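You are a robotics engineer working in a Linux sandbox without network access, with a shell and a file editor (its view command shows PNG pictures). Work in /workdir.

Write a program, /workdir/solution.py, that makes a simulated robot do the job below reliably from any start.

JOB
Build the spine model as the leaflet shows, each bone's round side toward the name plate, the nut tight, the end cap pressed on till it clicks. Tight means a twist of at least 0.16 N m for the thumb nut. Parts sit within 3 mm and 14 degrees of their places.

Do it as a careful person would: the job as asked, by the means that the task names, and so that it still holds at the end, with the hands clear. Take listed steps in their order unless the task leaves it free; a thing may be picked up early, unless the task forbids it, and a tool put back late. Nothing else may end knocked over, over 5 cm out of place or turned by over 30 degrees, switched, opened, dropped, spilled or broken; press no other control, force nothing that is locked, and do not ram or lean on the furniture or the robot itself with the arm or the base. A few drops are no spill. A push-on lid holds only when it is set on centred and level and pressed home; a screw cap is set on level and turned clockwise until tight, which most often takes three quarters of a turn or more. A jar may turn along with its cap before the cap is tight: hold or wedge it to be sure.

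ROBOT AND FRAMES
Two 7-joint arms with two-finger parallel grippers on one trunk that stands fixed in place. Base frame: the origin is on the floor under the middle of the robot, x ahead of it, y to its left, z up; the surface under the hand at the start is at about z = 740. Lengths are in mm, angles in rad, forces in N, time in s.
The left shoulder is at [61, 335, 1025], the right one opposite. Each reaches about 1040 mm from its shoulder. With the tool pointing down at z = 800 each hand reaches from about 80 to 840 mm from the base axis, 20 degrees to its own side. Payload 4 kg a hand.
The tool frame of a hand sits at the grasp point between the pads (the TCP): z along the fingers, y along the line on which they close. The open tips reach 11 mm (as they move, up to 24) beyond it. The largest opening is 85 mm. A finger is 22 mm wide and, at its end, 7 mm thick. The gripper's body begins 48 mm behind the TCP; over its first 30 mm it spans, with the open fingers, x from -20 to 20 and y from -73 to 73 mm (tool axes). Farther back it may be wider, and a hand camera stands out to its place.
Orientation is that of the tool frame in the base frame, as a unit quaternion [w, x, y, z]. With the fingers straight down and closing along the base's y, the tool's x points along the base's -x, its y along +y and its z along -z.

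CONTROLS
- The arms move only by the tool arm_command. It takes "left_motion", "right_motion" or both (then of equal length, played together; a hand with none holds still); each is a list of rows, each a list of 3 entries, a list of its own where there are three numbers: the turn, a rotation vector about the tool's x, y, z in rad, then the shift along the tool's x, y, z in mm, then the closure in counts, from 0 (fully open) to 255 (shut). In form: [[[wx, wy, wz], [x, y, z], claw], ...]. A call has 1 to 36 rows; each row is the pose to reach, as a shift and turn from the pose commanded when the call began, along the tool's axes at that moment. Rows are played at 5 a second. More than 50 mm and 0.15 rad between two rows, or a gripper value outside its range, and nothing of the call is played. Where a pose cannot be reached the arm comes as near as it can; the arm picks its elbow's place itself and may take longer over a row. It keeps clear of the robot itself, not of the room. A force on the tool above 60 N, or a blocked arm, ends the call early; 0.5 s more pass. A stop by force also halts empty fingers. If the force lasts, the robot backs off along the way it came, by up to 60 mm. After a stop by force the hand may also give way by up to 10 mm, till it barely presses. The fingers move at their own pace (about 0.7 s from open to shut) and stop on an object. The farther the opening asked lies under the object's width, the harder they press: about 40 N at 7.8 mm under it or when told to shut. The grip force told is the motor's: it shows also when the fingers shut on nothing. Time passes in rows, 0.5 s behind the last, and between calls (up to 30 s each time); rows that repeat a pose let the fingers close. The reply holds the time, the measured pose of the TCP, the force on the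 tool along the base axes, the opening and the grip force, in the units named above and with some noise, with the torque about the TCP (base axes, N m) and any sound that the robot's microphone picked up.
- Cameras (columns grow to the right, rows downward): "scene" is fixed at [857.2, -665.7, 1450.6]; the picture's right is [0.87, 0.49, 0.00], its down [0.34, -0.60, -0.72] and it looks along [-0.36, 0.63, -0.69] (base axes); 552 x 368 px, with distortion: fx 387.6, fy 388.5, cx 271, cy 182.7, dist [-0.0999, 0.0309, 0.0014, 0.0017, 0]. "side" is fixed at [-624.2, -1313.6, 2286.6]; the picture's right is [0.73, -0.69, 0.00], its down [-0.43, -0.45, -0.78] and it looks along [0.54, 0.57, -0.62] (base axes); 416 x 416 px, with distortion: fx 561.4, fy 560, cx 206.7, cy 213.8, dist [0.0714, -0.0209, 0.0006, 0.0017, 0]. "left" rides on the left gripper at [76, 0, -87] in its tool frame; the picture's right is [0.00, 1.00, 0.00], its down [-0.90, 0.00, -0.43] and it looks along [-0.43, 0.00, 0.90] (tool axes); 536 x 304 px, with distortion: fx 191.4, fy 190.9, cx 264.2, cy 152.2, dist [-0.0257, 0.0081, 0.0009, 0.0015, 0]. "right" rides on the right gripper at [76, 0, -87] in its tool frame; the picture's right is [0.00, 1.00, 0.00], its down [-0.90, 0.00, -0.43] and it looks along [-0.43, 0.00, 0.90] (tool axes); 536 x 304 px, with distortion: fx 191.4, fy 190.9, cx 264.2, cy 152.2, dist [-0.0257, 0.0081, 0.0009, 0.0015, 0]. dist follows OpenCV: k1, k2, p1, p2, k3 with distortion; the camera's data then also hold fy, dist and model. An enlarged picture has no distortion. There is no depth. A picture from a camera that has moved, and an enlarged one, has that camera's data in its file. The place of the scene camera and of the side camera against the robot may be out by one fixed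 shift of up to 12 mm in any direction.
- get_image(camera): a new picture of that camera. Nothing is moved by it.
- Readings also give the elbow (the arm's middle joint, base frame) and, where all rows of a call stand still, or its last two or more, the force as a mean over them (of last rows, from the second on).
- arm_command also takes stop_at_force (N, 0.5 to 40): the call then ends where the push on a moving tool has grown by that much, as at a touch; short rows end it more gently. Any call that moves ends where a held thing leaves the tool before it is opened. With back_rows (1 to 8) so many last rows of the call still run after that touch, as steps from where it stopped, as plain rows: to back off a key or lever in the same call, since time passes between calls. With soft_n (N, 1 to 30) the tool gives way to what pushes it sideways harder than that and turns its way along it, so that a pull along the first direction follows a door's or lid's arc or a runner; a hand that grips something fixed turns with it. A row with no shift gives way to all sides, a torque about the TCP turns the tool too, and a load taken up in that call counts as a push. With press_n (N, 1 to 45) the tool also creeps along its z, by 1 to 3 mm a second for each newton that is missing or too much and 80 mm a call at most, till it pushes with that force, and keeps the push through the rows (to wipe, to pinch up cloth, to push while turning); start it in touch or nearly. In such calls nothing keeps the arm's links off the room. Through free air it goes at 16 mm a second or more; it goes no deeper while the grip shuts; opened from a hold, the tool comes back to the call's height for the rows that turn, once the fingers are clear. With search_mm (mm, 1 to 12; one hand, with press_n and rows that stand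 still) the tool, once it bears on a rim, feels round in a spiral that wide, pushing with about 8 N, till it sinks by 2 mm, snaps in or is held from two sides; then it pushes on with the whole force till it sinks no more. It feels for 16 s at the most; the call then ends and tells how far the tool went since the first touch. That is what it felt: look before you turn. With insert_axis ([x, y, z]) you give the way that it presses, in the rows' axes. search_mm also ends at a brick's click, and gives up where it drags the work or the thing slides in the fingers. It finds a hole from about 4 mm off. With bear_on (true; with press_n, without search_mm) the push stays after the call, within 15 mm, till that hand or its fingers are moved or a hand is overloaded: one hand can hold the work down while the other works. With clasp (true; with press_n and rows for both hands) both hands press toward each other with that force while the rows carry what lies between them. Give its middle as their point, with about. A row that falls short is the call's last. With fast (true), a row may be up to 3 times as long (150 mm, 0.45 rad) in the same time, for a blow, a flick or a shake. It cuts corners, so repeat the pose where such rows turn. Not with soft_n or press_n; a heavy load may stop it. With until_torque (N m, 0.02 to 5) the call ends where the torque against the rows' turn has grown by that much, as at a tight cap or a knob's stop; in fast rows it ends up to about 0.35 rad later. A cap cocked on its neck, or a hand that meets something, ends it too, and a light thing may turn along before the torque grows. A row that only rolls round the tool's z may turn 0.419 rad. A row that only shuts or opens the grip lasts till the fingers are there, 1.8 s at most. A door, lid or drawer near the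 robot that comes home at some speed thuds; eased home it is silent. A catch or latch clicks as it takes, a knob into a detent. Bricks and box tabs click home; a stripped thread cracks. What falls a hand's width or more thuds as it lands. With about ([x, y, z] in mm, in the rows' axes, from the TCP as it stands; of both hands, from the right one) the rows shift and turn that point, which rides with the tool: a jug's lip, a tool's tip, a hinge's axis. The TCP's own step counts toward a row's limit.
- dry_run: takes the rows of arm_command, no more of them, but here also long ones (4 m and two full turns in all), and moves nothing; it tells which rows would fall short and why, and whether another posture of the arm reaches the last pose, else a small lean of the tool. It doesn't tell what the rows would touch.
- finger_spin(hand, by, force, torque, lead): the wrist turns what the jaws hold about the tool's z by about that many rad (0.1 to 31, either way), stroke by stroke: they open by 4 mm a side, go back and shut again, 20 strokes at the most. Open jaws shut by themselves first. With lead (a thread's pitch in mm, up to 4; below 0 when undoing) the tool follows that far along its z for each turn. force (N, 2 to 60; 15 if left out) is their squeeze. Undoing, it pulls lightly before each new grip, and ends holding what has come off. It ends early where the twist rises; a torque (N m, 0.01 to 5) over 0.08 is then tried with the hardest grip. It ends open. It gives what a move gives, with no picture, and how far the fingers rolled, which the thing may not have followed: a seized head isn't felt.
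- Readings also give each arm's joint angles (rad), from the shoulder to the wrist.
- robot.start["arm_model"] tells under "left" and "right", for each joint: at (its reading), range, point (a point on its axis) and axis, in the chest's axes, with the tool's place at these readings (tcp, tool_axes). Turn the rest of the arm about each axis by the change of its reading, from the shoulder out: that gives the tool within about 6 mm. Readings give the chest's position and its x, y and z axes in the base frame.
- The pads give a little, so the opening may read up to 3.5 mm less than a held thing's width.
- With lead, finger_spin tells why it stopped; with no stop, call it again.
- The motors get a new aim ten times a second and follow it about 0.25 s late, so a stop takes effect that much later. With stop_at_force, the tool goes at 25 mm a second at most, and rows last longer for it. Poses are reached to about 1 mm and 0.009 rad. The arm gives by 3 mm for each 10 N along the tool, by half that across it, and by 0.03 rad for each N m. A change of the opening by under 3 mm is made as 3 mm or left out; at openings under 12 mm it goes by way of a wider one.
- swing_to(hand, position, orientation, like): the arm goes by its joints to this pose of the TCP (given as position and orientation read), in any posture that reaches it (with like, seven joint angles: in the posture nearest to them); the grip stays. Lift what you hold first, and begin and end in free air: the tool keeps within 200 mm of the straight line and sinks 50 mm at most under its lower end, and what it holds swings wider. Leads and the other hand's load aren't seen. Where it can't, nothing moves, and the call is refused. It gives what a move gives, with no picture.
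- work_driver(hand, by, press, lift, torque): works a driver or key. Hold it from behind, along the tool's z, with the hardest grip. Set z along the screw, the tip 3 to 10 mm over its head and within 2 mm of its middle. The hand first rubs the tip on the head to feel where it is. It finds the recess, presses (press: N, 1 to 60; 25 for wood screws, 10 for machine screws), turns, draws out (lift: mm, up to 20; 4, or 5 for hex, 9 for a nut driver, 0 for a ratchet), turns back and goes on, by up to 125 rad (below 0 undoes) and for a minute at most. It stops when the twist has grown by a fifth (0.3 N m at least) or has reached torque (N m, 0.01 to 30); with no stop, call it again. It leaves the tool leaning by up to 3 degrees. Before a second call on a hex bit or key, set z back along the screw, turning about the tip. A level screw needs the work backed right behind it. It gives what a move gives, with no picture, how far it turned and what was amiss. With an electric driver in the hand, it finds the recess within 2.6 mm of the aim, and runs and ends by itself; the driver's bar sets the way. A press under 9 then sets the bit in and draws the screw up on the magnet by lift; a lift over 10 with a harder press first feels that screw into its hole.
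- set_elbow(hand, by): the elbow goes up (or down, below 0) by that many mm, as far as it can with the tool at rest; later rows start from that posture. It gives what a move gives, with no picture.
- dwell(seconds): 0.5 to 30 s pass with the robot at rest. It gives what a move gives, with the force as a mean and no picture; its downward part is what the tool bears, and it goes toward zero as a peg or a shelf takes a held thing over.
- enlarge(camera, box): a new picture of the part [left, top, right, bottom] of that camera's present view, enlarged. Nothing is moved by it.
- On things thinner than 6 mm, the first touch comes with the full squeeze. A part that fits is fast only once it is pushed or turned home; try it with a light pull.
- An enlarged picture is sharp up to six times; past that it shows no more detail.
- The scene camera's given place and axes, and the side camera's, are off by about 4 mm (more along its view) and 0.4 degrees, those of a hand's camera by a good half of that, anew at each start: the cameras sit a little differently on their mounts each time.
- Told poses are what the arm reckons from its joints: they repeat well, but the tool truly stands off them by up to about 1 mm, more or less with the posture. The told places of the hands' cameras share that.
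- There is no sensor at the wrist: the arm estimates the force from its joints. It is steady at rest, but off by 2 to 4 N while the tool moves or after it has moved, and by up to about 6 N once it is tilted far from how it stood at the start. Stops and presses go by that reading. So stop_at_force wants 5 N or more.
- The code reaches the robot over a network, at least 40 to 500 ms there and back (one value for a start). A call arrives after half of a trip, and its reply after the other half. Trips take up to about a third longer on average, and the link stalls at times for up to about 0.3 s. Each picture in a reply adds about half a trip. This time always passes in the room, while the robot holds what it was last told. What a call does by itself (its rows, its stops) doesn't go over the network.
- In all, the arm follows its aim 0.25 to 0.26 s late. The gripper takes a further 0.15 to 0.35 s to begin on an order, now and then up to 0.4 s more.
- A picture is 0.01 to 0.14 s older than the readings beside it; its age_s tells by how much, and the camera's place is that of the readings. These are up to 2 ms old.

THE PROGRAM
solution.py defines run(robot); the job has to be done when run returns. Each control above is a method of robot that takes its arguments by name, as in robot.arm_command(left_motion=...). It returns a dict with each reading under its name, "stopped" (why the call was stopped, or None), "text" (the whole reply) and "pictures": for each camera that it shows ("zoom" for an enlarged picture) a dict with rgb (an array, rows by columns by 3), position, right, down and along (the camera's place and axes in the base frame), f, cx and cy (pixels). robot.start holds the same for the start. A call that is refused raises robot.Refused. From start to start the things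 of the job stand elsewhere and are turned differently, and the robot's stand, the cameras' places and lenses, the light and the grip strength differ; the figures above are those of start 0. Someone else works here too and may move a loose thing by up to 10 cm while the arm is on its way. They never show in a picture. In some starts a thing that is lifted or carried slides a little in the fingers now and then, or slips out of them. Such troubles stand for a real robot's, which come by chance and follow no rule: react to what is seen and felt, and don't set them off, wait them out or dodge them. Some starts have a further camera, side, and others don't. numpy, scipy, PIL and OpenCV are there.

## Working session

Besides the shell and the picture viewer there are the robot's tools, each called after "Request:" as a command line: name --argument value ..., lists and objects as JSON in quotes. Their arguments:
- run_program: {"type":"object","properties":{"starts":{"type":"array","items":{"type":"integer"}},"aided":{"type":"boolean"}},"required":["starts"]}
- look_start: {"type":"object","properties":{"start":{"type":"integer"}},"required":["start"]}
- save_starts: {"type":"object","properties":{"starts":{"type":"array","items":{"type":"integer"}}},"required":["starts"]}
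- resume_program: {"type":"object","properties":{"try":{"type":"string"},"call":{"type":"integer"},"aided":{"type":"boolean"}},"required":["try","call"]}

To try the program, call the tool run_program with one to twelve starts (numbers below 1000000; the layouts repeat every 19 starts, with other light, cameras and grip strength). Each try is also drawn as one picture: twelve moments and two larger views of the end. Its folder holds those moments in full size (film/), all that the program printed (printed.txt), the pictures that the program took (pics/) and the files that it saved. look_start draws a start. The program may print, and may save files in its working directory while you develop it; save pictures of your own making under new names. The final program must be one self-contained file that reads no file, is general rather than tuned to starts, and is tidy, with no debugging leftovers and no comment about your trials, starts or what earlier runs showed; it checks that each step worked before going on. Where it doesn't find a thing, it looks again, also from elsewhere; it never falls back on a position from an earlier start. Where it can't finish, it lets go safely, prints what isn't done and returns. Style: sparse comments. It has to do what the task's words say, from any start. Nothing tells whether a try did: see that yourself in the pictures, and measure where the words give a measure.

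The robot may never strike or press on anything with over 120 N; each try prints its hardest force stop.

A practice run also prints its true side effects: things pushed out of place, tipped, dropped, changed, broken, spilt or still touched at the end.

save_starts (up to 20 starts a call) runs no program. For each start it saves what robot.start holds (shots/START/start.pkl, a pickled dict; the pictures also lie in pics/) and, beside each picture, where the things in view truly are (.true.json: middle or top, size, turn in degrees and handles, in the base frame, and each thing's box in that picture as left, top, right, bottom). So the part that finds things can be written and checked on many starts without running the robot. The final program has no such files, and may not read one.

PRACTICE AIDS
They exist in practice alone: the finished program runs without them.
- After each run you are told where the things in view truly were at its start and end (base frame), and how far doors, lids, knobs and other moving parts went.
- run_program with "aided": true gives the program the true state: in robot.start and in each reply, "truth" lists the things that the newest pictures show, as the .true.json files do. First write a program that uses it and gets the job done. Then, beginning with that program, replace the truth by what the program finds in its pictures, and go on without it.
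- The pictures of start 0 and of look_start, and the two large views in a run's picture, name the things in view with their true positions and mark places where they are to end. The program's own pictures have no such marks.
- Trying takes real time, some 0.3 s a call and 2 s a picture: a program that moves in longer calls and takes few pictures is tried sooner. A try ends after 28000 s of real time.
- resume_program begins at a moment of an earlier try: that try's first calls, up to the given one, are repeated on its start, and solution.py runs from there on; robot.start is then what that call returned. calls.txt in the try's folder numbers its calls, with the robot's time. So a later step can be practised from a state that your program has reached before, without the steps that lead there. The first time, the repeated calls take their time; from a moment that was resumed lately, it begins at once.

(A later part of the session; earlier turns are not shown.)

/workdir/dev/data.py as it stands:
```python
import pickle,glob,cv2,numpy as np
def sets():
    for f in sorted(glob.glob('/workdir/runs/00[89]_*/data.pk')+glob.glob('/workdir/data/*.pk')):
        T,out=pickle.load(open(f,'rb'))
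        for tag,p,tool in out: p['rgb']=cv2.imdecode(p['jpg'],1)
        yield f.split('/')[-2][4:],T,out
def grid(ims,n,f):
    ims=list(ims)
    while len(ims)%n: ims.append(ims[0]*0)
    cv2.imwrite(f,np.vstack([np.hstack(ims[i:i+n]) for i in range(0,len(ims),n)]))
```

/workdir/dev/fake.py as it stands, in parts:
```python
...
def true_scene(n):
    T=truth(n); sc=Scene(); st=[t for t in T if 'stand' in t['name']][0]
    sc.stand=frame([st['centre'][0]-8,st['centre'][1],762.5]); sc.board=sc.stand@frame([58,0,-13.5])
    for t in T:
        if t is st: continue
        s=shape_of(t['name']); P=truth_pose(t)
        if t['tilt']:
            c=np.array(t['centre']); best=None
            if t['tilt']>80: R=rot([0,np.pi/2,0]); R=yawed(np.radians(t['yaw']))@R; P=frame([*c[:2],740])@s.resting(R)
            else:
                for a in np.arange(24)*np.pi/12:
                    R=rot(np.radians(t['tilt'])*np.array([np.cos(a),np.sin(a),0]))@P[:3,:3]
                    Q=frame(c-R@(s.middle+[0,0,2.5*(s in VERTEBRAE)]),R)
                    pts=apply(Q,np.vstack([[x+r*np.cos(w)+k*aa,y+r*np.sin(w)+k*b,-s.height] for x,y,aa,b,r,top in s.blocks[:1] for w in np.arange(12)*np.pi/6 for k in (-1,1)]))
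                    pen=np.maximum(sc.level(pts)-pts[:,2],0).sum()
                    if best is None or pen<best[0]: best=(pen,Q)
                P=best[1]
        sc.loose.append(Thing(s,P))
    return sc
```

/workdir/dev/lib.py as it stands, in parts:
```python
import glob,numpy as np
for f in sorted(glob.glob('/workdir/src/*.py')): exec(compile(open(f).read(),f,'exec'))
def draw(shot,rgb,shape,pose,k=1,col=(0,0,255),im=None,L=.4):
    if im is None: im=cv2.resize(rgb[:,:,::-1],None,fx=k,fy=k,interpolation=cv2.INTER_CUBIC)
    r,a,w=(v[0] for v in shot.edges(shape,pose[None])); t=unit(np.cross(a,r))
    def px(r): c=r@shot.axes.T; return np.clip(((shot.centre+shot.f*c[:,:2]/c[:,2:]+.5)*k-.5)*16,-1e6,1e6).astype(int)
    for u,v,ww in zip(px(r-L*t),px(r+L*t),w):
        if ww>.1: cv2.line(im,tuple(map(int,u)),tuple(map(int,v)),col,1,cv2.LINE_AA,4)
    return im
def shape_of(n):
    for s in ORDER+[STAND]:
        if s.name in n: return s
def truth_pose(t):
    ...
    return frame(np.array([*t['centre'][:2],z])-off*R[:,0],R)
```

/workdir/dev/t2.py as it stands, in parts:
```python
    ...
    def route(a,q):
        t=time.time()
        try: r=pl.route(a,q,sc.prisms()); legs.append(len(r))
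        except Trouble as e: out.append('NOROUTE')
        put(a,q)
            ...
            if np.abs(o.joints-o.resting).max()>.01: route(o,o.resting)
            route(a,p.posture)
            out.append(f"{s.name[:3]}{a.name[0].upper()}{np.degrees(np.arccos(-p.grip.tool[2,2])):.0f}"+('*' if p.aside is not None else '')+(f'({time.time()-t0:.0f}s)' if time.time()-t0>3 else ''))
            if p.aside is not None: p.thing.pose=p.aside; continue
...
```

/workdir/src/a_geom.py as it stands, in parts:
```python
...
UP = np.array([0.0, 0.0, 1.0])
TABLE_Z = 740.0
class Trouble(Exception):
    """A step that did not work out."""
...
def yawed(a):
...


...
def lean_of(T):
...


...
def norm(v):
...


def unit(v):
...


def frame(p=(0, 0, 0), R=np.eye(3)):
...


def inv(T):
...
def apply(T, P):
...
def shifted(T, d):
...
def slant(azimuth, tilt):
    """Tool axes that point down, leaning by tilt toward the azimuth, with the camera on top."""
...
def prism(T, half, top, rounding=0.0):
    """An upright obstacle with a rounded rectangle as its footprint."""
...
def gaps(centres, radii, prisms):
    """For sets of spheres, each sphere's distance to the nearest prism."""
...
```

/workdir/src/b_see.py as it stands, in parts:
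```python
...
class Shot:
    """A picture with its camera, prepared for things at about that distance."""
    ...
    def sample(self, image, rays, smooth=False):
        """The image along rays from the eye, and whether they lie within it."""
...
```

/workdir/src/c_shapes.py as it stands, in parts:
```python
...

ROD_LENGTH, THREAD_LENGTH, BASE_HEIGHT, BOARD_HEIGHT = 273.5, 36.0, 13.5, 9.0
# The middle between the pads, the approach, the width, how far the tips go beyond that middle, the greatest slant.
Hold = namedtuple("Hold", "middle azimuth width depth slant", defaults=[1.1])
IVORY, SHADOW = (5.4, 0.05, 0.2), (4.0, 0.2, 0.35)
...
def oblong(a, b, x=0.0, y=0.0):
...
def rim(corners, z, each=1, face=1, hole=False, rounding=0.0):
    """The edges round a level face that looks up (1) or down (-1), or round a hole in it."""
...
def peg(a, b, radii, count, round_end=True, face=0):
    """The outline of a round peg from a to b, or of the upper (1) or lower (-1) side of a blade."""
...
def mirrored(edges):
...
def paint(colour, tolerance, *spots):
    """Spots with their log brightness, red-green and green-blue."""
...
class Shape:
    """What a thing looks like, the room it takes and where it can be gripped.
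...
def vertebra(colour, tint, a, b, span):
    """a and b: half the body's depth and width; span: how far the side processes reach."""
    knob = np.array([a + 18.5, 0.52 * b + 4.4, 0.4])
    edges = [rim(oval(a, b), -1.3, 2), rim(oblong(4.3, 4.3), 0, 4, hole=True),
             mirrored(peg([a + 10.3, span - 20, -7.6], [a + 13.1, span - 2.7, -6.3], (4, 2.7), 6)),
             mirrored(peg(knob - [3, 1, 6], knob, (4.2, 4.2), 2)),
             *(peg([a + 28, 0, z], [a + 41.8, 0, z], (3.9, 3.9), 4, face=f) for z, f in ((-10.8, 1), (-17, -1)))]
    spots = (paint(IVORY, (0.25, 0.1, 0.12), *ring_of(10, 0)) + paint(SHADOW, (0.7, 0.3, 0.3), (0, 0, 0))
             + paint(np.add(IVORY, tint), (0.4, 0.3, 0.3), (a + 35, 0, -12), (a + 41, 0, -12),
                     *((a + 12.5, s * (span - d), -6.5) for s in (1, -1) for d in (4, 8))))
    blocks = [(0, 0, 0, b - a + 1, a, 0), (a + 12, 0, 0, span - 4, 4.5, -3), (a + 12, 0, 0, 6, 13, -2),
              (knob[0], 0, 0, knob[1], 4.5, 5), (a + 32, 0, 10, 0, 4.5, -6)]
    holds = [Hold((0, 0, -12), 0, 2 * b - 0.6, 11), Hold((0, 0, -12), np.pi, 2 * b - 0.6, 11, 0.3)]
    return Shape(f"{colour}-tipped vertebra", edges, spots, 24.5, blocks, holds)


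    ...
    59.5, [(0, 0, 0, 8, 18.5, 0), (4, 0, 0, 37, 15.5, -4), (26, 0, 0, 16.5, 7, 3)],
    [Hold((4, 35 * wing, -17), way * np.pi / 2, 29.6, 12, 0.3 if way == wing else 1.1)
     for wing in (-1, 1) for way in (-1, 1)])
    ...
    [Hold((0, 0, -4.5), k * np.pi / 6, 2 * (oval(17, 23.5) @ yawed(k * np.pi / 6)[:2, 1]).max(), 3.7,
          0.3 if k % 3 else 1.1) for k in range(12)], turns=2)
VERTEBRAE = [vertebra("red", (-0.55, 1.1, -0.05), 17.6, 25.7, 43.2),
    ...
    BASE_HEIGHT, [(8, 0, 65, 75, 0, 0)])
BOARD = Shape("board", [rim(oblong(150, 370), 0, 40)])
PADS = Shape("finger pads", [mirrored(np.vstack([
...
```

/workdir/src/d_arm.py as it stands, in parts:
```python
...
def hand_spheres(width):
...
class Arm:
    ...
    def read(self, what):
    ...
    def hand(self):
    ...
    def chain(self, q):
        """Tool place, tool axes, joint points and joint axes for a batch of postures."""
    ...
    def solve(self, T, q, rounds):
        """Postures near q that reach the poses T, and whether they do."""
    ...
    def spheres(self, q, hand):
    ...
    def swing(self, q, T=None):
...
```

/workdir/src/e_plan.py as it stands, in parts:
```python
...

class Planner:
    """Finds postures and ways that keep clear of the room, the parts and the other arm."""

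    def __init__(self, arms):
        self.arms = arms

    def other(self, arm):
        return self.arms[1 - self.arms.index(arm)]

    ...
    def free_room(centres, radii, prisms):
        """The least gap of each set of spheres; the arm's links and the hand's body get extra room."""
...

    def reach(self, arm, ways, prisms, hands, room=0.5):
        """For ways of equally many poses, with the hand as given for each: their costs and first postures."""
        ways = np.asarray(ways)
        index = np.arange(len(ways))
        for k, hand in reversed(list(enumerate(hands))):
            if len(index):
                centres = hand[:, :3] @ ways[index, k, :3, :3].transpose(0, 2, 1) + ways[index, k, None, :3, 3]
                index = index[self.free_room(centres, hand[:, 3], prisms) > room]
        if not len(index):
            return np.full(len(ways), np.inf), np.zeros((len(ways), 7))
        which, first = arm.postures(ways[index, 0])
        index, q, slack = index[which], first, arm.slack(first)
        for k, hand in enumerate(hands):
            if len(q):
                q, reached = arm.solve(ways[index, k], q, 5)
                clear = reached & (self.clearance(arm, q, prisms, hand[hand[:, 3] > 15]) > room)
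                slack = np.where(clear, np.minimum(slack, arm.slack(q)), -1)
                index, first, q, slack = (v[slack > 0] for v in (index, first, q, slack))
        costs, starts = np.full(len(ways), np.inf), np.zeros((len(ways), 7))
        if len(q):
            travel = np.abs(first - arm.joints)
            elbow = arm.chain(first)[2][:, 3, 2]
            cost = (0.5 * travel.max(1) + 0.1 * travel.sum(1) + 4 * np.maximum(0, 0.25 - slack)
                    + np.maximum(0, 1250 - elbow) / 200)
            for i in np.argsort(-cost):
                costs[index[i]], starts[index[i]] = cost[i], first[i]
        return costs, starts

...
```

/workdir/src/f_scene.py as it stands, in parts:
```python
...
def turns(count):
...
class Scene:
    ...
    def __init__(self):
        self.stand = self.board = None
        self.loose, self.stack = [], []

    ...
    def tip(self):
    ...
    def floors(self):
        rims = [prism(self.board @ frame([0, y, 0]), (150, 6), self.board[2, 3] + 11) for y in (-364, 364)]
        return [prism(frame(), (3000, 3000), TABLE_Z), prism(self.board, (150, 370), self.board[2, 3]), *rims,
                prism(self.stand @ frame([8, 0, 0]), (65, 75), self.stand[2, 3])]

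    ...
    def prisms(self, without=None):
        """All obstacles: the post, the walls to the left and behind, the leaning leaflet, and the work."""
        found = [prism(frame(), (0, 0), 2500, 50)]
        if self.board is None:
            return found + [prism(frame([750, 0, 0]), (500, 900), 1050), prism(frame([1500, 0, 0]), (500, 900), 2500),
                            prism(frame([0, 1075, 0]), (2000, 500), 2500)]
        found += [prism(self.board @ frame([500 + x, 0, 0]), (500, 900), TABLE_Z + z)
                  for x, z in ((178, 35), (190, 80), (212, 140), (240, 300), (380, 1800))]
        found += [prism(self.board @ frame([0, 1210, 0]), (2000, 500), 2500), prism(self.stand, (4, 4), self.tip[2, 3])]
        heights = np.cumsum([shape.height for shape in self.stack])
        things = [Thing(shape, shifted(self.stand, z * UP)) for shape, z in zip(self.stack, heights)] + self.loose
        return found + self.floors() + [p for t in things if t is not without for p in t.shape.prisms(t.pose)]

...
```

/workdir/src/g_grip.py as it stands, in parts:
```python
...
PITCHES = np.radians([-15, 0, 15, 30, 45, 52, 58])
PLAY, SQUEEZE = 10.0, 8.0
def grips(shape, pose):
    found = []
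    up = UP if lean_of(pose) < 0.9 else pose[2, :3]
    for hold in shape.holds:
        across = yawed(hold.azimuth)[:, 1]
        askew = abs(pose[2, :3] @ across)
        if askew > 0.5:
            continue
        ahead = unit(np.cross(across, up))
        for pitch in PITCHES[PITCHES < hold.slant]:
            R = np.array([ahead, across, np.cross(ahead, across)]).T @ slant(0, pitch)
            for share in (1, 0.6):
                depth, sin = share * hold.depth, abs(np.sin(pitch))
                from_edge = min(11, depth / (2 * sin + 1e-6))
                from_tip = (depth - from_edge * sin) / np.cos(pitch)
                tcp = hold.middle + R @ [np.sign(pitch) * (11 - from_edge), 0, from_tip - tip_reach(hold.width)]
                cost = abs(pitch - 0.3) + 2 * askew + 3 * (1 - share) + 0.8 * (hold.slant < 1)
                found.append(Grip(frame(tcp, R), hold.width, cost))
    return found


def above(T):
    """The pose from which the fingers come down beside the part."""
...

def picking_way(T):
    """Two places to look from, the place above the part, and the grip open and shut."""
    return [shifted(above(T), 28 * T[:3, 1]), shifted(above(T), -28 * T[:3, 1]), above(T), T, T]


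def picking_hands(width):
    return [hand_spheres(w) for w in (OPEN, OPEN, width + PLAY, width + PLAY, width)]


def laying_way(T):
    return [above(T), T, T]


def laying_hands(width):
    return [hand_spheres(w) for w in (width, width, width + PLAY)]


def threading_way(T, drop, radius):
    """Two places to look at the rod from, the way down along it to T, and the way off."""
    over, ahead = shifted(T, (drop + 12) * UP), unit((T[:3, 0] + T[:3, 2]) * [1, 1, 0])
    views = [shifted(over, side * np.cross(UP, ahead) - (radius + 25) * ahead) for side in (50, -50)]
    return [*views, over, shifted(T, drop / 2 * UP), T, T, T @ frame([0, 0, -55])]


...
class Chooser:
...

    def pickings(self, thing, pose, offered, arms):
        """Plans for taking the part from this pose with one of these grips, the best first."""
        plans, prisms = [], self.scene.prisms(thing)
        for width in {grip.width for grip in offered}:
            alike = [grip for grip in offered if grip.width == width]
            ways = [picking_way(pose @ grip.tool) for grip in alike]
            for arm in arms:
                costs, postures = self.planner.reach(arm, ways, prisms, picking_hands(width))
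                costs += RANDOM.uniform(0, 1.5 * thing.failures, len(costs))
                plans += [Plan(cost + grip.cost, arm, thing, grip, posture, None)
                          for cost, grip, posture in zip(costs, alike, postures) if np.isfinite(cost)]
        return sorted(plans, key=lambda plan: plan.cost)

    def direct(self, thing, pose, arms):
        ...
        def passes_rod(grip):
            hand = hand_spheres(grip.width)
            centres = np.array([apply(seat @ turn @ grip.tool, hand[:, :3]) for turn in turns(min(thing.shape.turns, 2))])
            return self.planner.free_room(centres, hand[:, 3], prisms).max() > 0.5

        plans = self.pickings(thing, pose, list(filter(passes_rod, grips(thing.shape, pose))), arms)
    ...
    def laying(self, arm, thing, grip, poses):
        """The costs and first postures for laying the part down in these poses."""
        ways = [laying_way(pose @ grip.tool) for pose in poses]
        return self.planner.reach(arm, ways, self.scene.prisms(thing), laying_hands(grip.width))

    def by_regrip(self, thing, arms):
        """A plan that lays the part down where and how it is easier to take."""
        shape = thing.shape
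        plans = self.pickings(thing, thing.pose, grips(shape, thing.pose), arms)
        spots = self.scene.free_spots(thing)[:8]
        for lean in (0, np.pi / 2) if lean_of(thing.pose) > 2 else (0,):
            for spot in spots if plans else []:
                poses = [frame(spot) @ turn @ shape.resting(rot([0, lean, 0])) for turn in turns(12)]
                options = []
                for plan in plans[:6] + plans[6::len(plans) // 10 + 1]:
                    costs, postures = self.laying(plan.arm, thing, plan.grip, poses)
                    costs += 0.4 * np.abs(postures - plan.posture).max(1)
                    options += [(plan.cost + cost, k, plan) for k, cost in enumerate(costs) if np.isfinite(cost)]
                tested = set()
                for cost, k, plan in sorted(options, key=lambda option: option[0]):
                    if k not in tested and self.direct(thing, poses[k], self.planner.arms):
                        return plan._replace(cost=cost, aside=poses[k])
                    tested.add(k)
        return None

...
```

View /tmp/a.png

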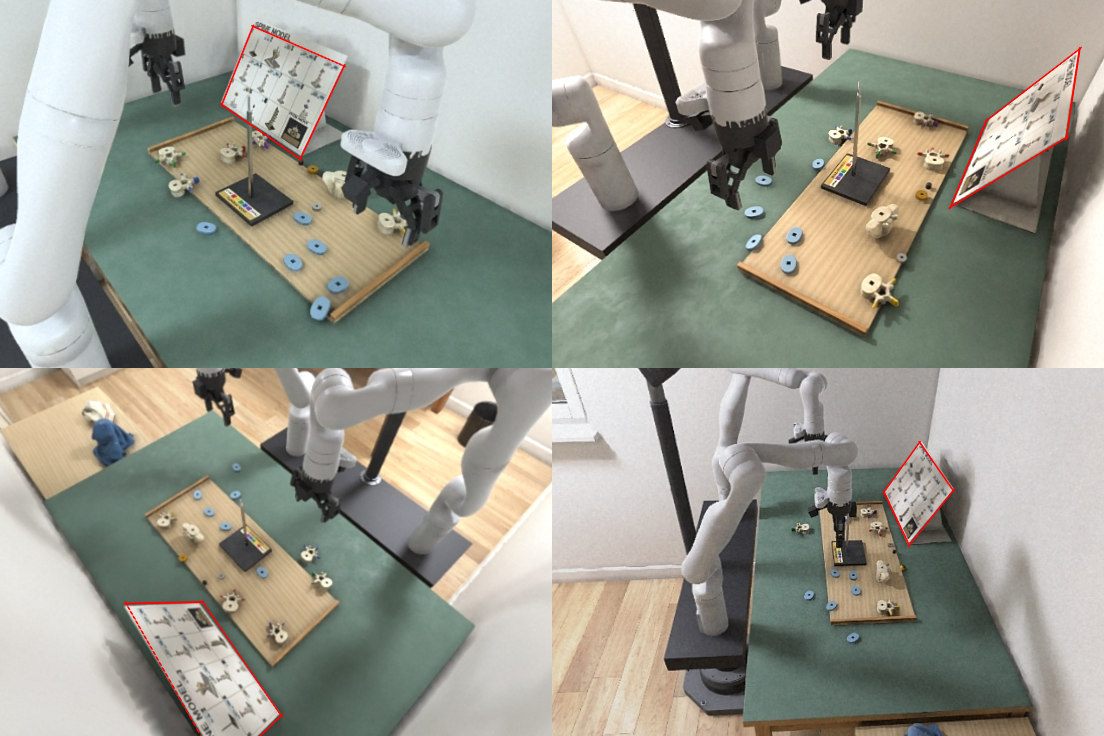

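```bash
cd /workdir && cat > /tmp/t7.py <<'E'
from lib import *
from data import *
ims=[]
for name,T,out in sets():
    S=truth_pose(T[-1]); E={}
    for tag,p,tool in out:
        if tag[0]=='fingers':
            P=fit([Shot(p,tool,np.zeros(3),110)],PADS,tool,[2.5,2.5,2.5,.003,.003,.003]).pose; E[tag[1]]=-apply(inv(tool),P[:3,3])
    for side,nm in ((1,'left'),(-1,'right')):
        tag,p,tool=[o for o in out if o[0]==('survey',nm)][1]
        sh=Shot(p,tool,E[nm],430)
        X,Y=np.meshgrid(np.arange(-60,180,1.),np.arange(335,395,.25),indexing='ij')
        P=np.stack([X+S[0,3],side*Y+S[1,3],X*0+749],-1)
        im,ins=sh.sample(sh.light,(P-sh.eye).astype(np.float32),True)
        g=norm(np.gradient(np.median(im,0),axis=0)); k=[i for i in range(1,len(g)-1) if g[i]>g[i-1] and g[i]>=g[i+1] and g[i]>.2*g.max()]
        print(name,nm,'eye y',round(side*(sh.eye[1]-S[1,3])),'h',round(sh.eye[2]-749),[(335+i*.25,round(float(g[i]),1)) for i in k])
E
dev/py /tmp/t7.py
```

```text
start0 left eye y 183 h 443 [(337.5, 1.2), (342.75, 1.8), (351.5, 1.4), (352.0, 1.4), (353.0, 1.3), (354.25, 1.1), (355.75, 1.4), (356.75, 1.8), (357.5, 2.4), (358.0, 2.4), (358.75, 2.7), (361.25, 3.0), (362.25, 4.7), (364.5, 2.2), (365.75, 1.2), (373.25, 4.9), (374.5, 5.5)]
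start0 right eye y 286 h 441 [(358.5, 2.7), (359.0, 2.7), (361.5, 4.4), (372.5, 8.0)]
start2 left eye y 283 h 440 [(356.25, 1.8), (357.5, 2.1), (360.0, 3.9), (360.75, 4.3), (371.5, 7.1)]
start2 right eye y 186 h 443 [(350.0, 1.4), (350.75, 1.5), (351.75, 1.3), (352.5, 1.3), (357.75, 2.7), (358.75, 2.3), (362.0, 4.9), (363.0, 5.0), (374.25, 6.2)]
start1 left eye y 280 h 443 [(348.75, 1.2), (349.5, 1.0), (350.25, 1.2), (351.25, 2.1), (353.0, 1.1), (354.5, 1.2), (356.0, 1.1), (360.75, 2.3), (362.0, 2.8), (362.5, 2.7), (373.75, 5.1)]
start1 right eye y 186 h 440 [(351.75, 1.2), (352.75, 1.3), (354.75, 1.6), (356.25, 1.3), (357.5, 1.3), (358.25, 1.8), (359.0, 1.4), (360.0, 1.5), (361.0, 1.6), (365.5, 4.4), (367.25, 2.6), (377.25, 5.2)]
start10 left eye y 333 h 447 [(359.75, 3.2), (360.25, 3.1), (370.75, 6.9)]
start10 right eye y 136 h 445 [(351.75, 1.4), (353.75, 1.3), (358.75, 2.7), (359.25, 2.6), (360.0, 2.3), (364.5, 6.1), (376.0, 6.3), (377.0, 5.0)]
start13 left eye y 333 h 443 [(360.75, 5.0), (371.0, 8.3)]
start13 right eye y 136 h 441 [(346.0, 1.4), (347.25, 1.5), (348.0, 1.4), (349.25, 1.4), (350.75, 1.5), (351.5, 1.6), (352.5, 1.6), (353.25, 1.7), (354.25, 1.7), (355.0, 1.6), (355.75, 1.5), (356.5, 1.5), (359.25, 1.9), (360.0, 1.9), (365.75, 5.6), (370.25, 1.1), (373.75, 1.5), (377.75, 5.6), (378.25, 5.6)]
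start18 left eye y 284 h 442 [(357.5, 3.5), (360.25, 3.5), (361.25, 5.8), (372.25, 7.4)]
start18 right eye y 187 h 444 [(344.5, 0.8), (345.75, 0.9), (346.5, 1.0), (347.0, 1.0), (347.75, 1.1), (348.5, 1.1), (349.25, 1.1), (350.0, 1.3), (350.75, 1.1), (351.5, 1.5), (352.25, 1.4), (354.0, 1.2), (355.25, 1.1), (356.25, 0.9), (361.0, 2.8), (361.75, 3.1), (363.0, 3.0), (371.5, 2.5), (373.5, 3.6), (374.5, 3.7)]
start27 left eye y 185 h 441 [(356.0, 3.1), (360.75, 5.1), (372.25, 6.9)]
start27 right eye y 287 h 443 [(352.75, 1.5), (353.5, 1.7), (357.25, 1.5), (358.5, 2.1), (361.25, 4.2), (372.75, 7.1)]
start28 left eye y 231 h 444 [(352.5, 1.1), (353.0, 1.1), (354.25, 1.3), (355.5, 1.2), (356.5, 1.1), (358.5, 1.4), (359.75, 2.0), (360.75, 1.7), (363.5, 4.0), (375.25, 5.5), (375.75, 5.5)]
start28 right eye y 239 h 440 [(354.0, 1.4), (358.75, 1.8), (359.5, 2.0), (360.0, 2.0), (362.75, 4.2), (374.75, 6.7)]
start6 left eye y 181 h 443 [(349.5, 1.2), (351.0, 1.1), (352.5, 1.1), (354.0, 1.1), (355.5, 1.4), (356.25, 1.4), (357.0, 1.2), (359.5, 2.8), (360.75, 3.1), (372.25, 4.7)]
start6 right eye y 287 h 443 [(350.0, 1.2), (350.75, 1.2), (355.0, 1.1), (355.75, 1.3), (359.0, 3.5), (359.5, 3.4), (370.5, 5.7)]
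```

```bash
cd /workdir && python3 - <<'E'
def sub(p,a,b):
    s=open(p).read(); assert a in s,(p,a); open(p,'w').write(s.replace(a,b))
c='src/c_shapes.py'
sub(c,'''# The middle between the pads, the approach, the width, how far the tips go beyond that middle, the greatest slant.
Hold = namedtuple("Hold", "middle azimuth width depth slant", defaults=[1.1])''',
'''# The middle between the pads, the approach, the width, how far the tips go below that middle,
# whether the hand may slant much, and how much worse than the best hold this is.
Hold = namedtuple("Hold", "middle azimuth width depth slants cost", defaults=[True, 0.0])''')
sub(c,'''    holds = [Hold((0, 0, -12), 0, 2 * b - 0.6, 11), Hold((0, 0, -12), np.pi, 2 * b - 0.6, 11, 0.3)]''',
'''    holds = [Hold((0, 0, z), azimuth, 2 * b - 0.6, depth, azimuth == 0, cost)
             for z, depth, cost in ((-12, 11, 0), (-6, 5, 1.4)) for azimuth in (0, np.pi)]''')
sub(c,"29.6, 12, 0.3 if way == wing else 1.1)","29.6, 12, way != wing)")
sub(c,"0.3 if k % 3 else 1.1) for k in range(12)]","k % 3 == 0, 1.0 if k % 3 else 0.0) for k in range(12)]")
sub(c,'''BOARD = Shape("board", [rim(oblong(150, 370), 0, 40)])''','''BOARD = Shape("board", [mirrored(rim(oblong(150, 5.2, 0, 365), RIM_HEIGHT, 12, hole=True)),
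                        *(peg([x, -350, 0], [x, 350, 0], (0, 0), 25, False) for x in (-150, 150))])
LEAFLET = Shape(
    "leaflet", [peg([0, -212, 2], [0, 212, 2], (0, 0), 30, False),
                mirrored(peg([4, 212, 3], [44, 212, 72], (0, 0), 10, False))],
    paint((5.45, 0, 0), (0.2, 0.12, 0.15), *((x, y, 1.7 * x) for x in (14, 22) for y in (-50, -5, 60, 110, 195))))''')
sub(c,"ROD_LENGTH, THREAD_LENGTH, BASE_HEIGHT, BOARD_HEIGHT = 273.5, 36.0, 13.5, 9.0","ROD_LENGTH, THREAD_LENGTH, BASE_HEIGHT, BOARD_HEIGHT, RIM_HEIGHT = 273.5, 36.0, 13.5, 9.0, 11.0")
f='src/f_scene.py'
sub(f,"self.stand = self.board = None","self.stand = self.board = self.leaflet = None")
sub(f,"(150, 6), self.board[2, 3] + 11) for y in (-364, 364)]","(150, 5.5), self.board[2, 3] + RIM_HEIGHT)\n                for y in (-365, 365)]")
sub(f,'''        found += [prism(self.board @ frame([500 + x, 0, 0]), (500, 900), TABLE_Z + z)
                  for x, z in ((178, 35), (190, 80), (212, 140), (240, 300), (380, 1800))]
        found += [prism(self.board @ frame([0, 1210, 0]), (2000, 500), 2500), prism(self.stand, (4, 4), self.tip[2, 3])]
''','''        found += [prism(self.leaflet @ frame([200 + x, 0, 0]), (200, 220), TABLE_Z + z)
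                  for x, z in ((-1, 24), (14, 50), (29, 85), (49, 130), (75, 190), (110, 280))]
        found += [prism(self.board @ frame([880, 0, 0]), (500, 2000), 2500),
                  prism(self.board @ frame([0, 1210, 0]), (2000, 500), 2500), prism(self.stand, (4, 4), self.tip[2, 3])]
''')
g='src/g_grip.py'
sub(g,"for pitch in PITCHES[PITCHES < hold.slant]:","for pitch in PITCHES if hold.slants else PITCHES[:3]:")
sub(g,"0.8 * (hold.slant < 1)","hold.cost")
sub(g,'''def picking_way(T):
    """Two places to look from, the place above the part, and the grip open and shut."""
    return [shifted(above(T), 28 * T[:3, 1]), shifted(above(T), -28 * T[:3, 1]), above(T), T, T]


def picking_hands(width):
    return [hand_spheres(w) for w in (OPEN, OPEN, width + PLAY, width + PLAY, width)]


def laying_way(T):
    return [above(T), T, T]


def laying_hands(width):
    return [hand_spheres(w) for w in (width, width, width + PLAY)]
''','''def ahead_of(T):
    return unit((T[:3, 0] + T[:3, 2]) * [1, 1, 0])


def picking_way(T):
    return [above(T), T, T]


def picking_hands(width):
    return [hand_spheres(w) for w in (width + PLAY, width + PLAY, width)]
''')
sub(g,"over, ahead = shifted(T, (drop + 12) * UP), unit((T[:3, 0] + T[:3, 2]) * [1, 1, 0])","over, ahead = shifted(T, (drop + 12) * UP), ahead_of(T)")
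sub(g,"ways = [laying_way(pose @ grip.tool) for pose in poses]","ways = [picking_way(pose @ grip.tool) for pose in poses]")
sub(g,"laying_hands(grip.width))","picking_hands(grip.width))")
sub(g,'''    def pickings(self''','''    def viewing(self, plan):
        """Two places near the grip to look at the part from, the first posture and the opening."""
        T, prisms = plan.thing.pose @ plan.grip.tool, self.scene.prisms(plan.thing)
        across, ahead, here = T[:3, 1], ahead_of(T), np.zeros(3)
        pairs = [(28 * across, -28 * across), (50 * across, here), (-50 * across, here),
                 (-45 * ahead, here), (45 * ahead, here), (here, here)]
        ways = [[shifted(above(T), d) for d in pair] + picking_way(T) for pair in pairs]
        options = []
        for extra, width in ((0, OPEN), (0.7, plan.grip.width + PLAY)):
            hands = [hand_spheres(width)] * 2 + picking_hands(plan.grip.width)
            costs, postures = self.planner.reach(plan.arm, ways, prisms, hands)
            costs += extra + np.array([0, 0.6, 0.6, 0.9, 0.9, 4])
            options += [(cost, way[:2], posture, width) for cost, way, posture in zip(costs, ways, postures)]
        return min(options, key=lambda option: option[0])[1:]

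    def pickings(self''')
e='src/e_plan.py'
sub(e,'''        index = np.arange(len(ways))
        for k, hand''','''        index, rooms = np.arange(len(ways)), np.full(len(ways), np.inf)
        for k, hand''')
sub(e,'''                index = index[self.free_room(centres, hand[:, 3], prisms) > room]
''','''                rooms[index] = np.minimum(rooms[index], self.free_room(centres, hand[:, 3], prisms))
                index = index[rooms[index] > LEAST_ROOM]
''')
sub(e,"hands, room=0.5):","hands):")
sub(e,"hand[hand[:, 3] > 15]) > room)","hand[hand[:, 3] > 15]) > LEAST_ROOM)")
sub(e,"+ np.maximum(0, 1250 - elbow) / 200)","+ np.maximum(0, 1250 - elbow) / 200 + 0.3 * np.maximum(0, 3 - rooms[index]))")
sub(e,"class Planner:","LEAST_ROOM = 0.5\n\n\nclass Planner:")
sub(g,"prisms).max() > 0.5","prisms).max() > LEAST_ROOM")
sub('dev/fake.py',"    for t in T:\n        if t is st","    x,y,w={0:(253,258,.5),2:(263,255,-5.1),1:(252,225,-4.1),10:(238,318,-1.7),13:(243,290,-2.8),18:(254,275,-1.3),8:(252,262,3.8),9:(257,252,-5.7),6:(240,265,2.8)}.get(n,(242,270,0))\n    sc.leaflet=sc.stand@frame([x,y,-22.5],yawed(np.radians(w)))\n    for t in T:\n        if t is st")
sub('dev/t2.py',"route(a,p.posture)\n","vs,q,w=ch.viewing(p); route(a,q)\n            if w<85 or norm(vs[0][:3,3]-vs[1][:3,3])<55: out.append(f'[v{w:.0f},{norm(vs[0][:3,3]-vs[1][:3,3]):.0f}]')\n")
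E
export OMP_NUM_THREADS=1 OPENBLAS_NUM_THREADS=1; (timeout 500 dev/py dev/t2.py 0 2 3 4 5 6 7 8 9 10 > /tmp/a.txt 2>&1 &  timeout 500 dev/py dev/t2.py 1 11 12 13 14 15 16 17 18 > /tmp/b.txt 2>&1; wait); cat /tmp/a.txt /tmp/b.txt | sed 's/ [0-9]*$//'
```

```text
0 sacR45 disR52 redL15* [v85,50] redR52 disR52 yelR52 disR52 greL52 disL30 bluL30 disL30 NOROUTE purL15 disR30 steR30 thuR30 [v85,50] endR30 10s
2 sacR45 disR52 [v85,50] redL15* redL52 [v57,56] disL52 yelR15* yelR52 disR52 greL52 disR30 bluL30 disR30 purL15 [v85,50] disL15 [v85,45] steL15 thuL45 endL30 9s
3 sacR45 disR52 redR52 disR52 yelR15* yelR52 [v85,50] disR52 greL52 disR30 bluL30 disR30 [v85,50] purL15* [v85,50] purL15 [v85,50] disR15 [v85,50] steR30 thuR30 [v85,45] endR15 9s
4 sacR15* sacR45 disR52 redL52 [v85,50] disL52 NOROUTE yelR52 disR52 greL15* [v85,50] greL30 disL30 bluL30 disR30 [v85,50] purL30 disR15 [v85,45] steR15 thuR15 [v85,45] endR0 12s
5 sacR0* [v85,50] sacL52 [v85,50] disL52 redL52 disL52 [v85,45] yelL58 disL52 greL52 disL30 bluL15* bluL30 [v85,50] disL30 purL15 [v85,50] disL15 steL15 [v85,50] thuL15 endL15 10s
6 sacR15* [v85,50] sacR45 disR52 redL15* redL52 disL52 yelR15* [v85,50] yelL52 disL52 greL30 disR30 bluL30 disR30 purL15 disR15 [v85,45] steR15 thuR30 endR15 11s
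7 [v85,50] sacR0* sacR45 disR52 [v85,50] redL15* redL52 disL52 [v85,50] yelL58 disL52 greL30 [v85,50] disL30 bluL30 disR15 purL0 disL15 [v85,45] steL0 [v85,50] thuL15 endL15 10s
8 sacL45 [v85,50] disL52 redL52 disL52 [v85,50] yelL52 disL52 greL30 [v85,50] disL30 bluL30 disR30 purL15 disR15 [v85,45] steR30 thuR58 [v85,50] endR30 7s
9 sacR45 disR52 [v85,50] redR52 disR52 yelR30* yelR52 disR52 greR30 disR30 bluL30 disL30 purL15 disR15 [v85,45] steR15 thuR15 FAIL end cap 7s
10 [v85,50] sacL52 disR52 redR52 disR52 yelR15* yelR52 disR52 greL30 disR30 [v85,50] bluL30 disR15 purL15* [v85,50] purL15* purL30 disR30 [v85,50] steR30 [v85,45] thuR30 endR15 11s
1 sacR45 disR52 redL15* redL52 disL52 yelR52 disR52 greL52 disL30 bluR30 disR30 purL15 disR15 [v85,45] steR0 thuR15 [v85,45] endR15 9s
11 sacR45 disR52 redL15* redL52 disL52 yelR15* [v85,50] yelR52 [v85,50] disR52 [v85,50] greR30 disR30 bluR15* [v85,50] bluL30 disL30 purL30 disR30 steR30 thuR15 endR30 11s
12 sacR45 disR52 redL15* redL52 disL52 yelR15* yelL52 disL52 greL30 disL30 bluL30 disL15 purL15 disR15 steR15 thuR30 [v85,45] endR30 10s
13 sacR45 disR52 [v85,50] redR52 disR52 yelR52 disR52 greL30 disR30 bluL30 disR15 [v85,50] purL30 disR15 steR15 thuR15 endR15 7s
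14 sacR0* [v85,50] sacL52 disR52 redL15* redR52 disR52 yelR15* yelR52 disR52 greL30 disR30 bluL30 disR15 purL30 disR30 [v85,45] steR15 thuR15 endR15 12s
15 sacL45 disL52 redL52 disL52 [v85,50] yelR52 disR52 greR30 disR30 bluR15* [v85,50] bluL30 NOROUTE disL52 purL15* [v85,50] purL15 disR30 steR30 thuR15 endR15 11s
16 sacL0* [v85,50] sacL45 disL52 redL52 disL52 yelR52 disR52 greR52 disR30 bluL30 disL15 purL15 disL15 [v85,50] steL30 thuL30 endL15 9s
17 [v85,50] sacL45 disL52 [v85,50] redR52 disR52 yelR52 disR52 greL52 disL45 bluL30 disR30 purL15 disL15 steL15 [v85,45] thuR15 endR15 8s
18 sacL45 disL52 NOROUTE redL52 disL52 NOROUTE yelR52 [v85,50] disR52 greR52 disR30 bluR30 disR30 [v85,50] purR30 disR15 [v85,45] steR15 thuR15 [v85,45] endR30 8s
```

```bash
cd /workdir && dev/py - <<'E'
from data import *
ims=[]
for name,T,out in sets():
    for tag,p,tool in out:
        if isinstance(tag[0],int) and T[tag[0]]['tilt'] and ('cap' in T[tag[0]]['name'] or 'nut' in T[tag[0]]['name']):
            print(name,T[tag[0]],np.round(p['right'],2),np.round(p['down'],2)); ims.append(cv2.resize(p['rgb'][:,:,::-1],(536,306)))
grid(ims,2,'/tmp/a.png')
E
```

```text
start27 {'name': 'thumb nut', 'centre': [767.0, -82.0, 752.0], 'size': [30.0, 30.0, 13.0], 'yaw': 120.0, 'tilt': 42, 'foot_top_z': [733.0, 771.0]} [0. 1. 0.] [ 0.7  -0.    0.71]
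start27 {'name': 'thumb nut', 'centre': [767.0, -82.0, 752.0], 'size': [30.0, 30.0, 13.0], 'yaw': 120.0, 'tilt': 42, 'foot_top_z': [733.0, 771.0]} [ 0.  1. -0.] [0.7  0.   0.72]
start28 {'name': 'end cap', 'centre': [772.0, 14.0, 747.0], 'size': [14.0, 14.0, 16.0], 'yaw': 92.0, 'tilt': 88, 'foot_top_z': [737.0, 757.0]} [-0.  1.  0.] [0.7  0.   0.71]
start28 {'name': 'end cap', 'centre': [772.0, 14.0, 747.0], 'size': [14.0, 14.0, 16.0], 'yaw': 92.0, 'tilt': 88, 'foot_top_z': [737.0, 757.0]} [-0.  1.  0.] [0.7  0.   0.71]
```

View /tmp/a.png

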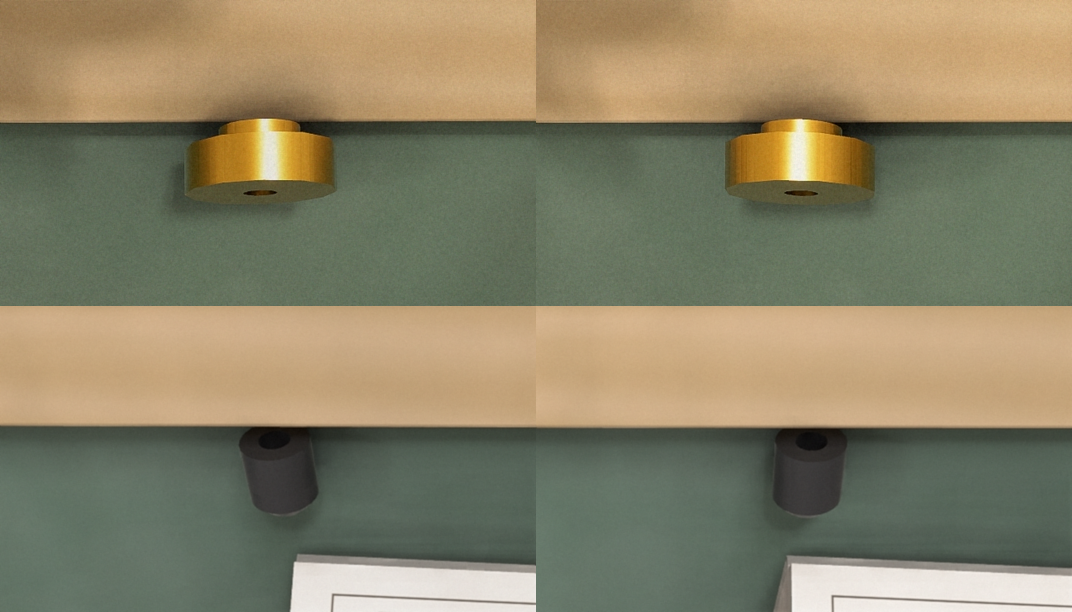

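```bash
cd /workdir && cat > dev/ed.py <<'E'
def sub(p,a,b,n=None):
    p=p if '/' in p else [f for f in __import__('glob').glob(f'/workdir/src/{p}_*.py')][0]
    s=open(p).read(); assert a in s,(p,a); assert n or s.count(a)==1,('many',p,a); open(p,'w').write(s.replace(a,b))
E
cat > src/e_plan.py <<'E'
# ---------------------------------------------------------------- planning

LEAST_ROOM, TRAVEL_ROOM = 0.5, 15.0


def free_room(centres, radii, prisms):
    """The gap of every sphere; the arm's links and the hand's body are given extra room."""
    radii = radii + np.where(radii > 44, 12.0, np.where(radii > 15, 3.0, 0.0))
    return np.concatenate([gaps(centres[i:i + 200], radii, prisms) for i in range(0, len(centres), 200)])


def hand_room(poses, hand, prisms):
    return free_room(hand[:, :3] @ poses[:, :3, :3].transpose(0, 2, 1) + poses[:, None, :3, 3], hand[:, 3], prisms)


class Planner:
    """Finds postures and ways that keep clear of the room, the parts and the other arm."""

    def __init__(self, arms):
        self.arms = arms

    def other(self, arm):
        return self.arms[1 - self.arms.index(arm)]

    def clearance(self, arm, q, prisms, hand):
        centres, radii = arm.spheres(q, hand)
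        others, other_radii = self.other(arm).spheres(self.other(arm).resting, hand_spheres(OPEN))
        big, wide = radii > 15, other_radii > 11
        between_arms = norm(centres[:, big, None] - others[0, wide]) - radii[big, None] - other_radii[wide]
        tool = centres[:, :len(hand)]
        column = np.clip(tool, [*arm.points[0, :2], 0], arm.points[0] + 140 * UP)
        own = norm(tool - column) - hand[:, 3] - 75
        return np.minimum.reduce([free_room(centres, radii, prisms).min(1), between_arms.min((1, 2)) - 45, own.min(1)])

    def reach(self, arm, ways, prisms, hands):
        """For ways of equally many poses, with the hand as given for each: their costs and first postures."""
        ways = np.asarray(ways)
        costs, starts = np.full(len(ways), np.inf), np.zeros((len(ways), 7))
        index, tightness = np.arange(len(ways)), np.zeros(len(ways))
        for k, hand in reversed(list(enumerate(hands))):
            room = hand_room(ways[index, k], hand, prisms)
            tightness[index] = np.maximum(tightness[index], (1 - room / np.where(hand[:, 3] > 10, 10, 3)).max(1))
            index = index[room.min(1) > LEAST_ROOM]
            if not len(index):
                return costs, starts
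        which, first = arm.postures(ways[index, 0])
        index, q, slack = index[which], first, arm.slack(first)
        for k, hand in enumerate(hands):
            if len(q):
                q, reached = arm.solve(ways[index, k], q, 5)
                clear = reached & (self.clearance(arm, q, prisms, hand[hand[:, 3] > 15]) > LEAST_ROOM)
                slack = np.where(clear, np.minimum(slack, arm.slack(q)), -1)
                index, first, q, slack = (v[slack > 0] for v in (index, first, q, slack))
        if len(q):
            travel = np.abs(first - arm.joints)
            elbow = arm.chain(first)[2][:, 3, 2]
            cost = (0.5 * travel.max(1) + 0.1 * travel.sum(1) + 4 * np.maximum(0, 0.25 - slack)
                    + np.maximum(0, 1250 - elbow) / 200 + 1.5 * tightness[index])
            for i in np.argsort(-cost):
                costs[index[i]], starts[index[i]] = cost[i], first[i]
        return costs, starts

    def route(self, arm, goal, prisms):
        """Postures to pass on the way to the goal. The way may be narrow only near its two ends."""
        ends, hand = np.array([arm.joints, goal]), arm.hand
        places, axes, _, _ = arm.chain(ends)
        end_rooms = self.clearance(arm, ends, prisms, hand) - 1.5

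        def passable(a, b):
            q = np.linspace(a, b, int(norm(b - a) / 0.025) + 3)
            needed = np.minimum(TRAVEL_ROOM, (end_rooms + 0.12 * norm(arm.chain(q)[0][:, None] - places)).min(1))
            return all((self.clearance(arm, q[k], prisms, hand) >= needed[k]).all()
                       for k in (slice(len(q) // 8, None, len(q) // 4 + 1), slice(None)))

        if passable(*ends):
            return [goal]
        trees = [[[ends[0]]], [[goal]]]
        for attempt in range(600):
            side = attempt % 2
            path = trees[side][RANDOM.integers(len(trees[side])) if attempt > 8 else 0]
            if attempt % 4 < 2:
                p, R, _, _ = arm.chain(path[-1])
                lift = RANDOM.uniform([-120, -120, 0], [60, 120, 1180 - min(p[0, 2], 1100)]) * RANDOM.uniform(0.2, 1)
                via = arm.solve(frame(p[0] + lift, R[0]), path[-1][None], 8)[0][0]
            else:
                via = path[-1] + RANDOM.uniform() * (ends[1 - side] - path[-1])
                via += RANDOM.normal(size=7) * RANDOM.uniform(0.1, 0.3 + attempt / 600)
            if arm.slack(via) < 0 or not passable(path[-1], via):
                continue
            trees[side].append(path + [via])
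            for rest in sorted(trees[1 - side], key=lambda r: 0.3 * len(r) + norm(r[-1] - via))[:3]:
                if passable(via, rest[-1]):
                    whole = path + [via] + rest[::-1]
                    return self.shortened(whole[::-1] if side else whole, passable)
        raise Trouble(f"no clear way for the {arm.name} arm")

    @staticmethod
    def shortened(path, passable):
        kept, at = [], 0
        while at < len(path) - 1:
            at = next((k for k in range(len(path) - 1, at + 1, -1) if passable(path[at], path[k])), at + 1)
            kept.append(path[at])
        return kept

    def travel(self, arm, goal, T, prisms):
        """Swings to the pose T in the posture goal, in legs short enough to be foreseen."""
        legs, last = [], arm.joints
        for via in self.route(arm, goal, prisms):
            legs += list(np.linspace(last, via, int(np.abs(via - last).max()) + 2)[1:])
            last = via
        for q in legs[:-1]:
            arm.swing(q)
        arm.swing(goal, T)


E
dev/py - <<'E'
from ed import *
sub('e',"places, axes, _, _ = arm.chain(ends)","places = arm.chain(ends)[0]")
sub('g','''            hand = hand_spheres(grip.width)
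            centres = np.array([apply(seat @ turn @ grip.tool, hand[:, :3]) for turn in turns(min(thing.shape.turns, 2))])
            return self.planner.free_room(centres, hand[:, 3], prisms).max() > LEAST_ROOM
''','''            poses = seat @ np.array(turns(min(thing.shape.turns, 4))) @ grip.tool
            return hand_room(poses, hand_spheres(grip.width), prisms).min(1).max() > LEAST_ROOM
''')
sub('g',"if lean_of(thing.pose) > 2 else","if lean_of(thing.pose) > 1 else")
sub('dev/fake.py',"np.radians(t['yaw']))@R","np.radians(t['yaw']-90))@R")
sub('dev/t2.py',"if w<85 or norm(vs[0][:3,3]-vs[1][:3,3])<55:","if w<85 or norm(vs[0][:3,3]-vs[1][:3,3])<5:")
sub('dev/t2.py',"legs.append(len(r))","legs.append(len(r)); time.time()-t>1.5 and out.append(f'<{time.time()-t:.0f}s>')")
E
export OMP_NUM_THREADS=1 OPENBLAS_NUM_THREADS=1; (timeout 500 dev/py dev/t2.py 0 2 3 4 5 6 7 8 9 10 > /tmp/a.txt 2>&1 &  timeout 500 dev/py dev/t2.py 1 11 12 13 14 15 16 17 18 > /tmp/b.txt 2>&1; wait); cat /tmp/a.txt /tmp/b.txt | sed 's/ [0-9]*$//'
```

```text
0 sacR45 disR52 redL15* redR52 disR52 yelR52 disR52 greL52 disL30 bluL30 disR30 purL15 disL30 steL45 thuL30 endL15 10s
2 sacR45 disR52 redL15* redL52 disL52 yelR15* yelR52 [v57,56] disR52 greL52 disR30 bluL30 disR30 purL15 disL15 steL15 thuL45 endL30 10s
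3 sacR45 disR52 redR52 disR52 yelR15* yelR52 disR52 greL52 disR30 bluL30 disR30 purL15* purL15 disR30 steR30 thuR30 endR30 10s
4 sacR15* sacR45 disR52 redL52 disL52 yelR52 disR52 greL15* greL30 disL30 bluL30 disR30 purL30 disR15 steR15 thuR30 endR30 10s
5 sacR0* sacL52 disL52 redL52 disL52 yelL58 disL52 greL52 disL30 bluL0* bluL30 disL30 purL15 disL15 steL30 thuL30 endL15 10s
6 sacR15* sacR45 disR52 redL15* redL52 disL52 yelR15* yelL52 disL52 greL30 disR30 bluL30 disL52 purL15 disL30 steL15 thuL30 endL30 11s
7 sacR0* sacR45 disR52 redL15* redL52 disL52 yelL58 disL52 greL30 disL30 bluL30 disL30 purL0 disR15 steR15 [v40,56] thuL30 endL30 10s
8 sacL45 disL52 redL52 disL52 yelL52 disL52 greL30 disL30 bluL30 disR30 purL15 disR15 steR30 thuR58 endR30 8s
9 sacR45 disR52 redR52 disR52 yelR30* yelR52 disR52 greR45 disR30 bluL30 disR30 purL45 disR30 steR15 thuR15 endR105 9s
10 sacL52 disR52 redR52 disR52 yelR15* yelR52 disR52 greL30 disR30 bluL30 disR15 purL15* purL15* purL30 disR30 steR30 [v40,45] thuR30 endR15 12s
1 sacR45 disR52 redL15* redL52 disL52 yelR52 disR52 greL52 disL30 bluR30 disR30 purL15 disR30 steL30 thuL30 endL45 9s
11 sacR45 disR52 redL15* redL52 disL52 yelR15* yelR52 disR52 greR30 disR30 bluR15* bluL30 disL30 purL30 disR30 steR30 thuR30 endR30 11s
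12 sacR45 disR52 redL15* redL52 disL52 yelR15* yelL52 disL52 greL30 disL30 bluL30 disR30 purL30 disL15 steL30 thuL15 [v24,45] endR30 10s
13 sacR45 disR52 redR52 disR52 yelR52 disR52 greL30 disR30 bluL30 disR30 purL30 disR15 steR15 thuR15 endR15 8s
14 sacR0* sacL52 disR52 redL30* redR52 disR52 yelR15* yelR52 disR52 greL30 disR30 bluL30 disR30 purR30 disR15 steR30 thuR15 endR15 12s
15 sacL45 disL52 redL52 disL52 yelR52 disR52 greR30 disR30 bluR15* bluL30 disL52 purL15* purL15 disR30 steR30 thuR15 endR15 12s
16 sacL15* sacL45 disL52 redL52 disL52 yelR52 disR52 greR52 disR30 bluL30 disL30 purL30 disL15 steL15 thuL30 endL15 10s
17 sacL45 disL52 redR52 disR52 yelR52 disR52 greL52 disL52 bluL30 disL30 purL15 disL30 steL30 thuR30 endR30 9s
18 sacL45 disL52 redL52 disL52 yelR52 disR52 greR52 disR30 bluR30 disR30 purL15 disR30 steR30 thuR30 [v24,45] endR30 10s
```

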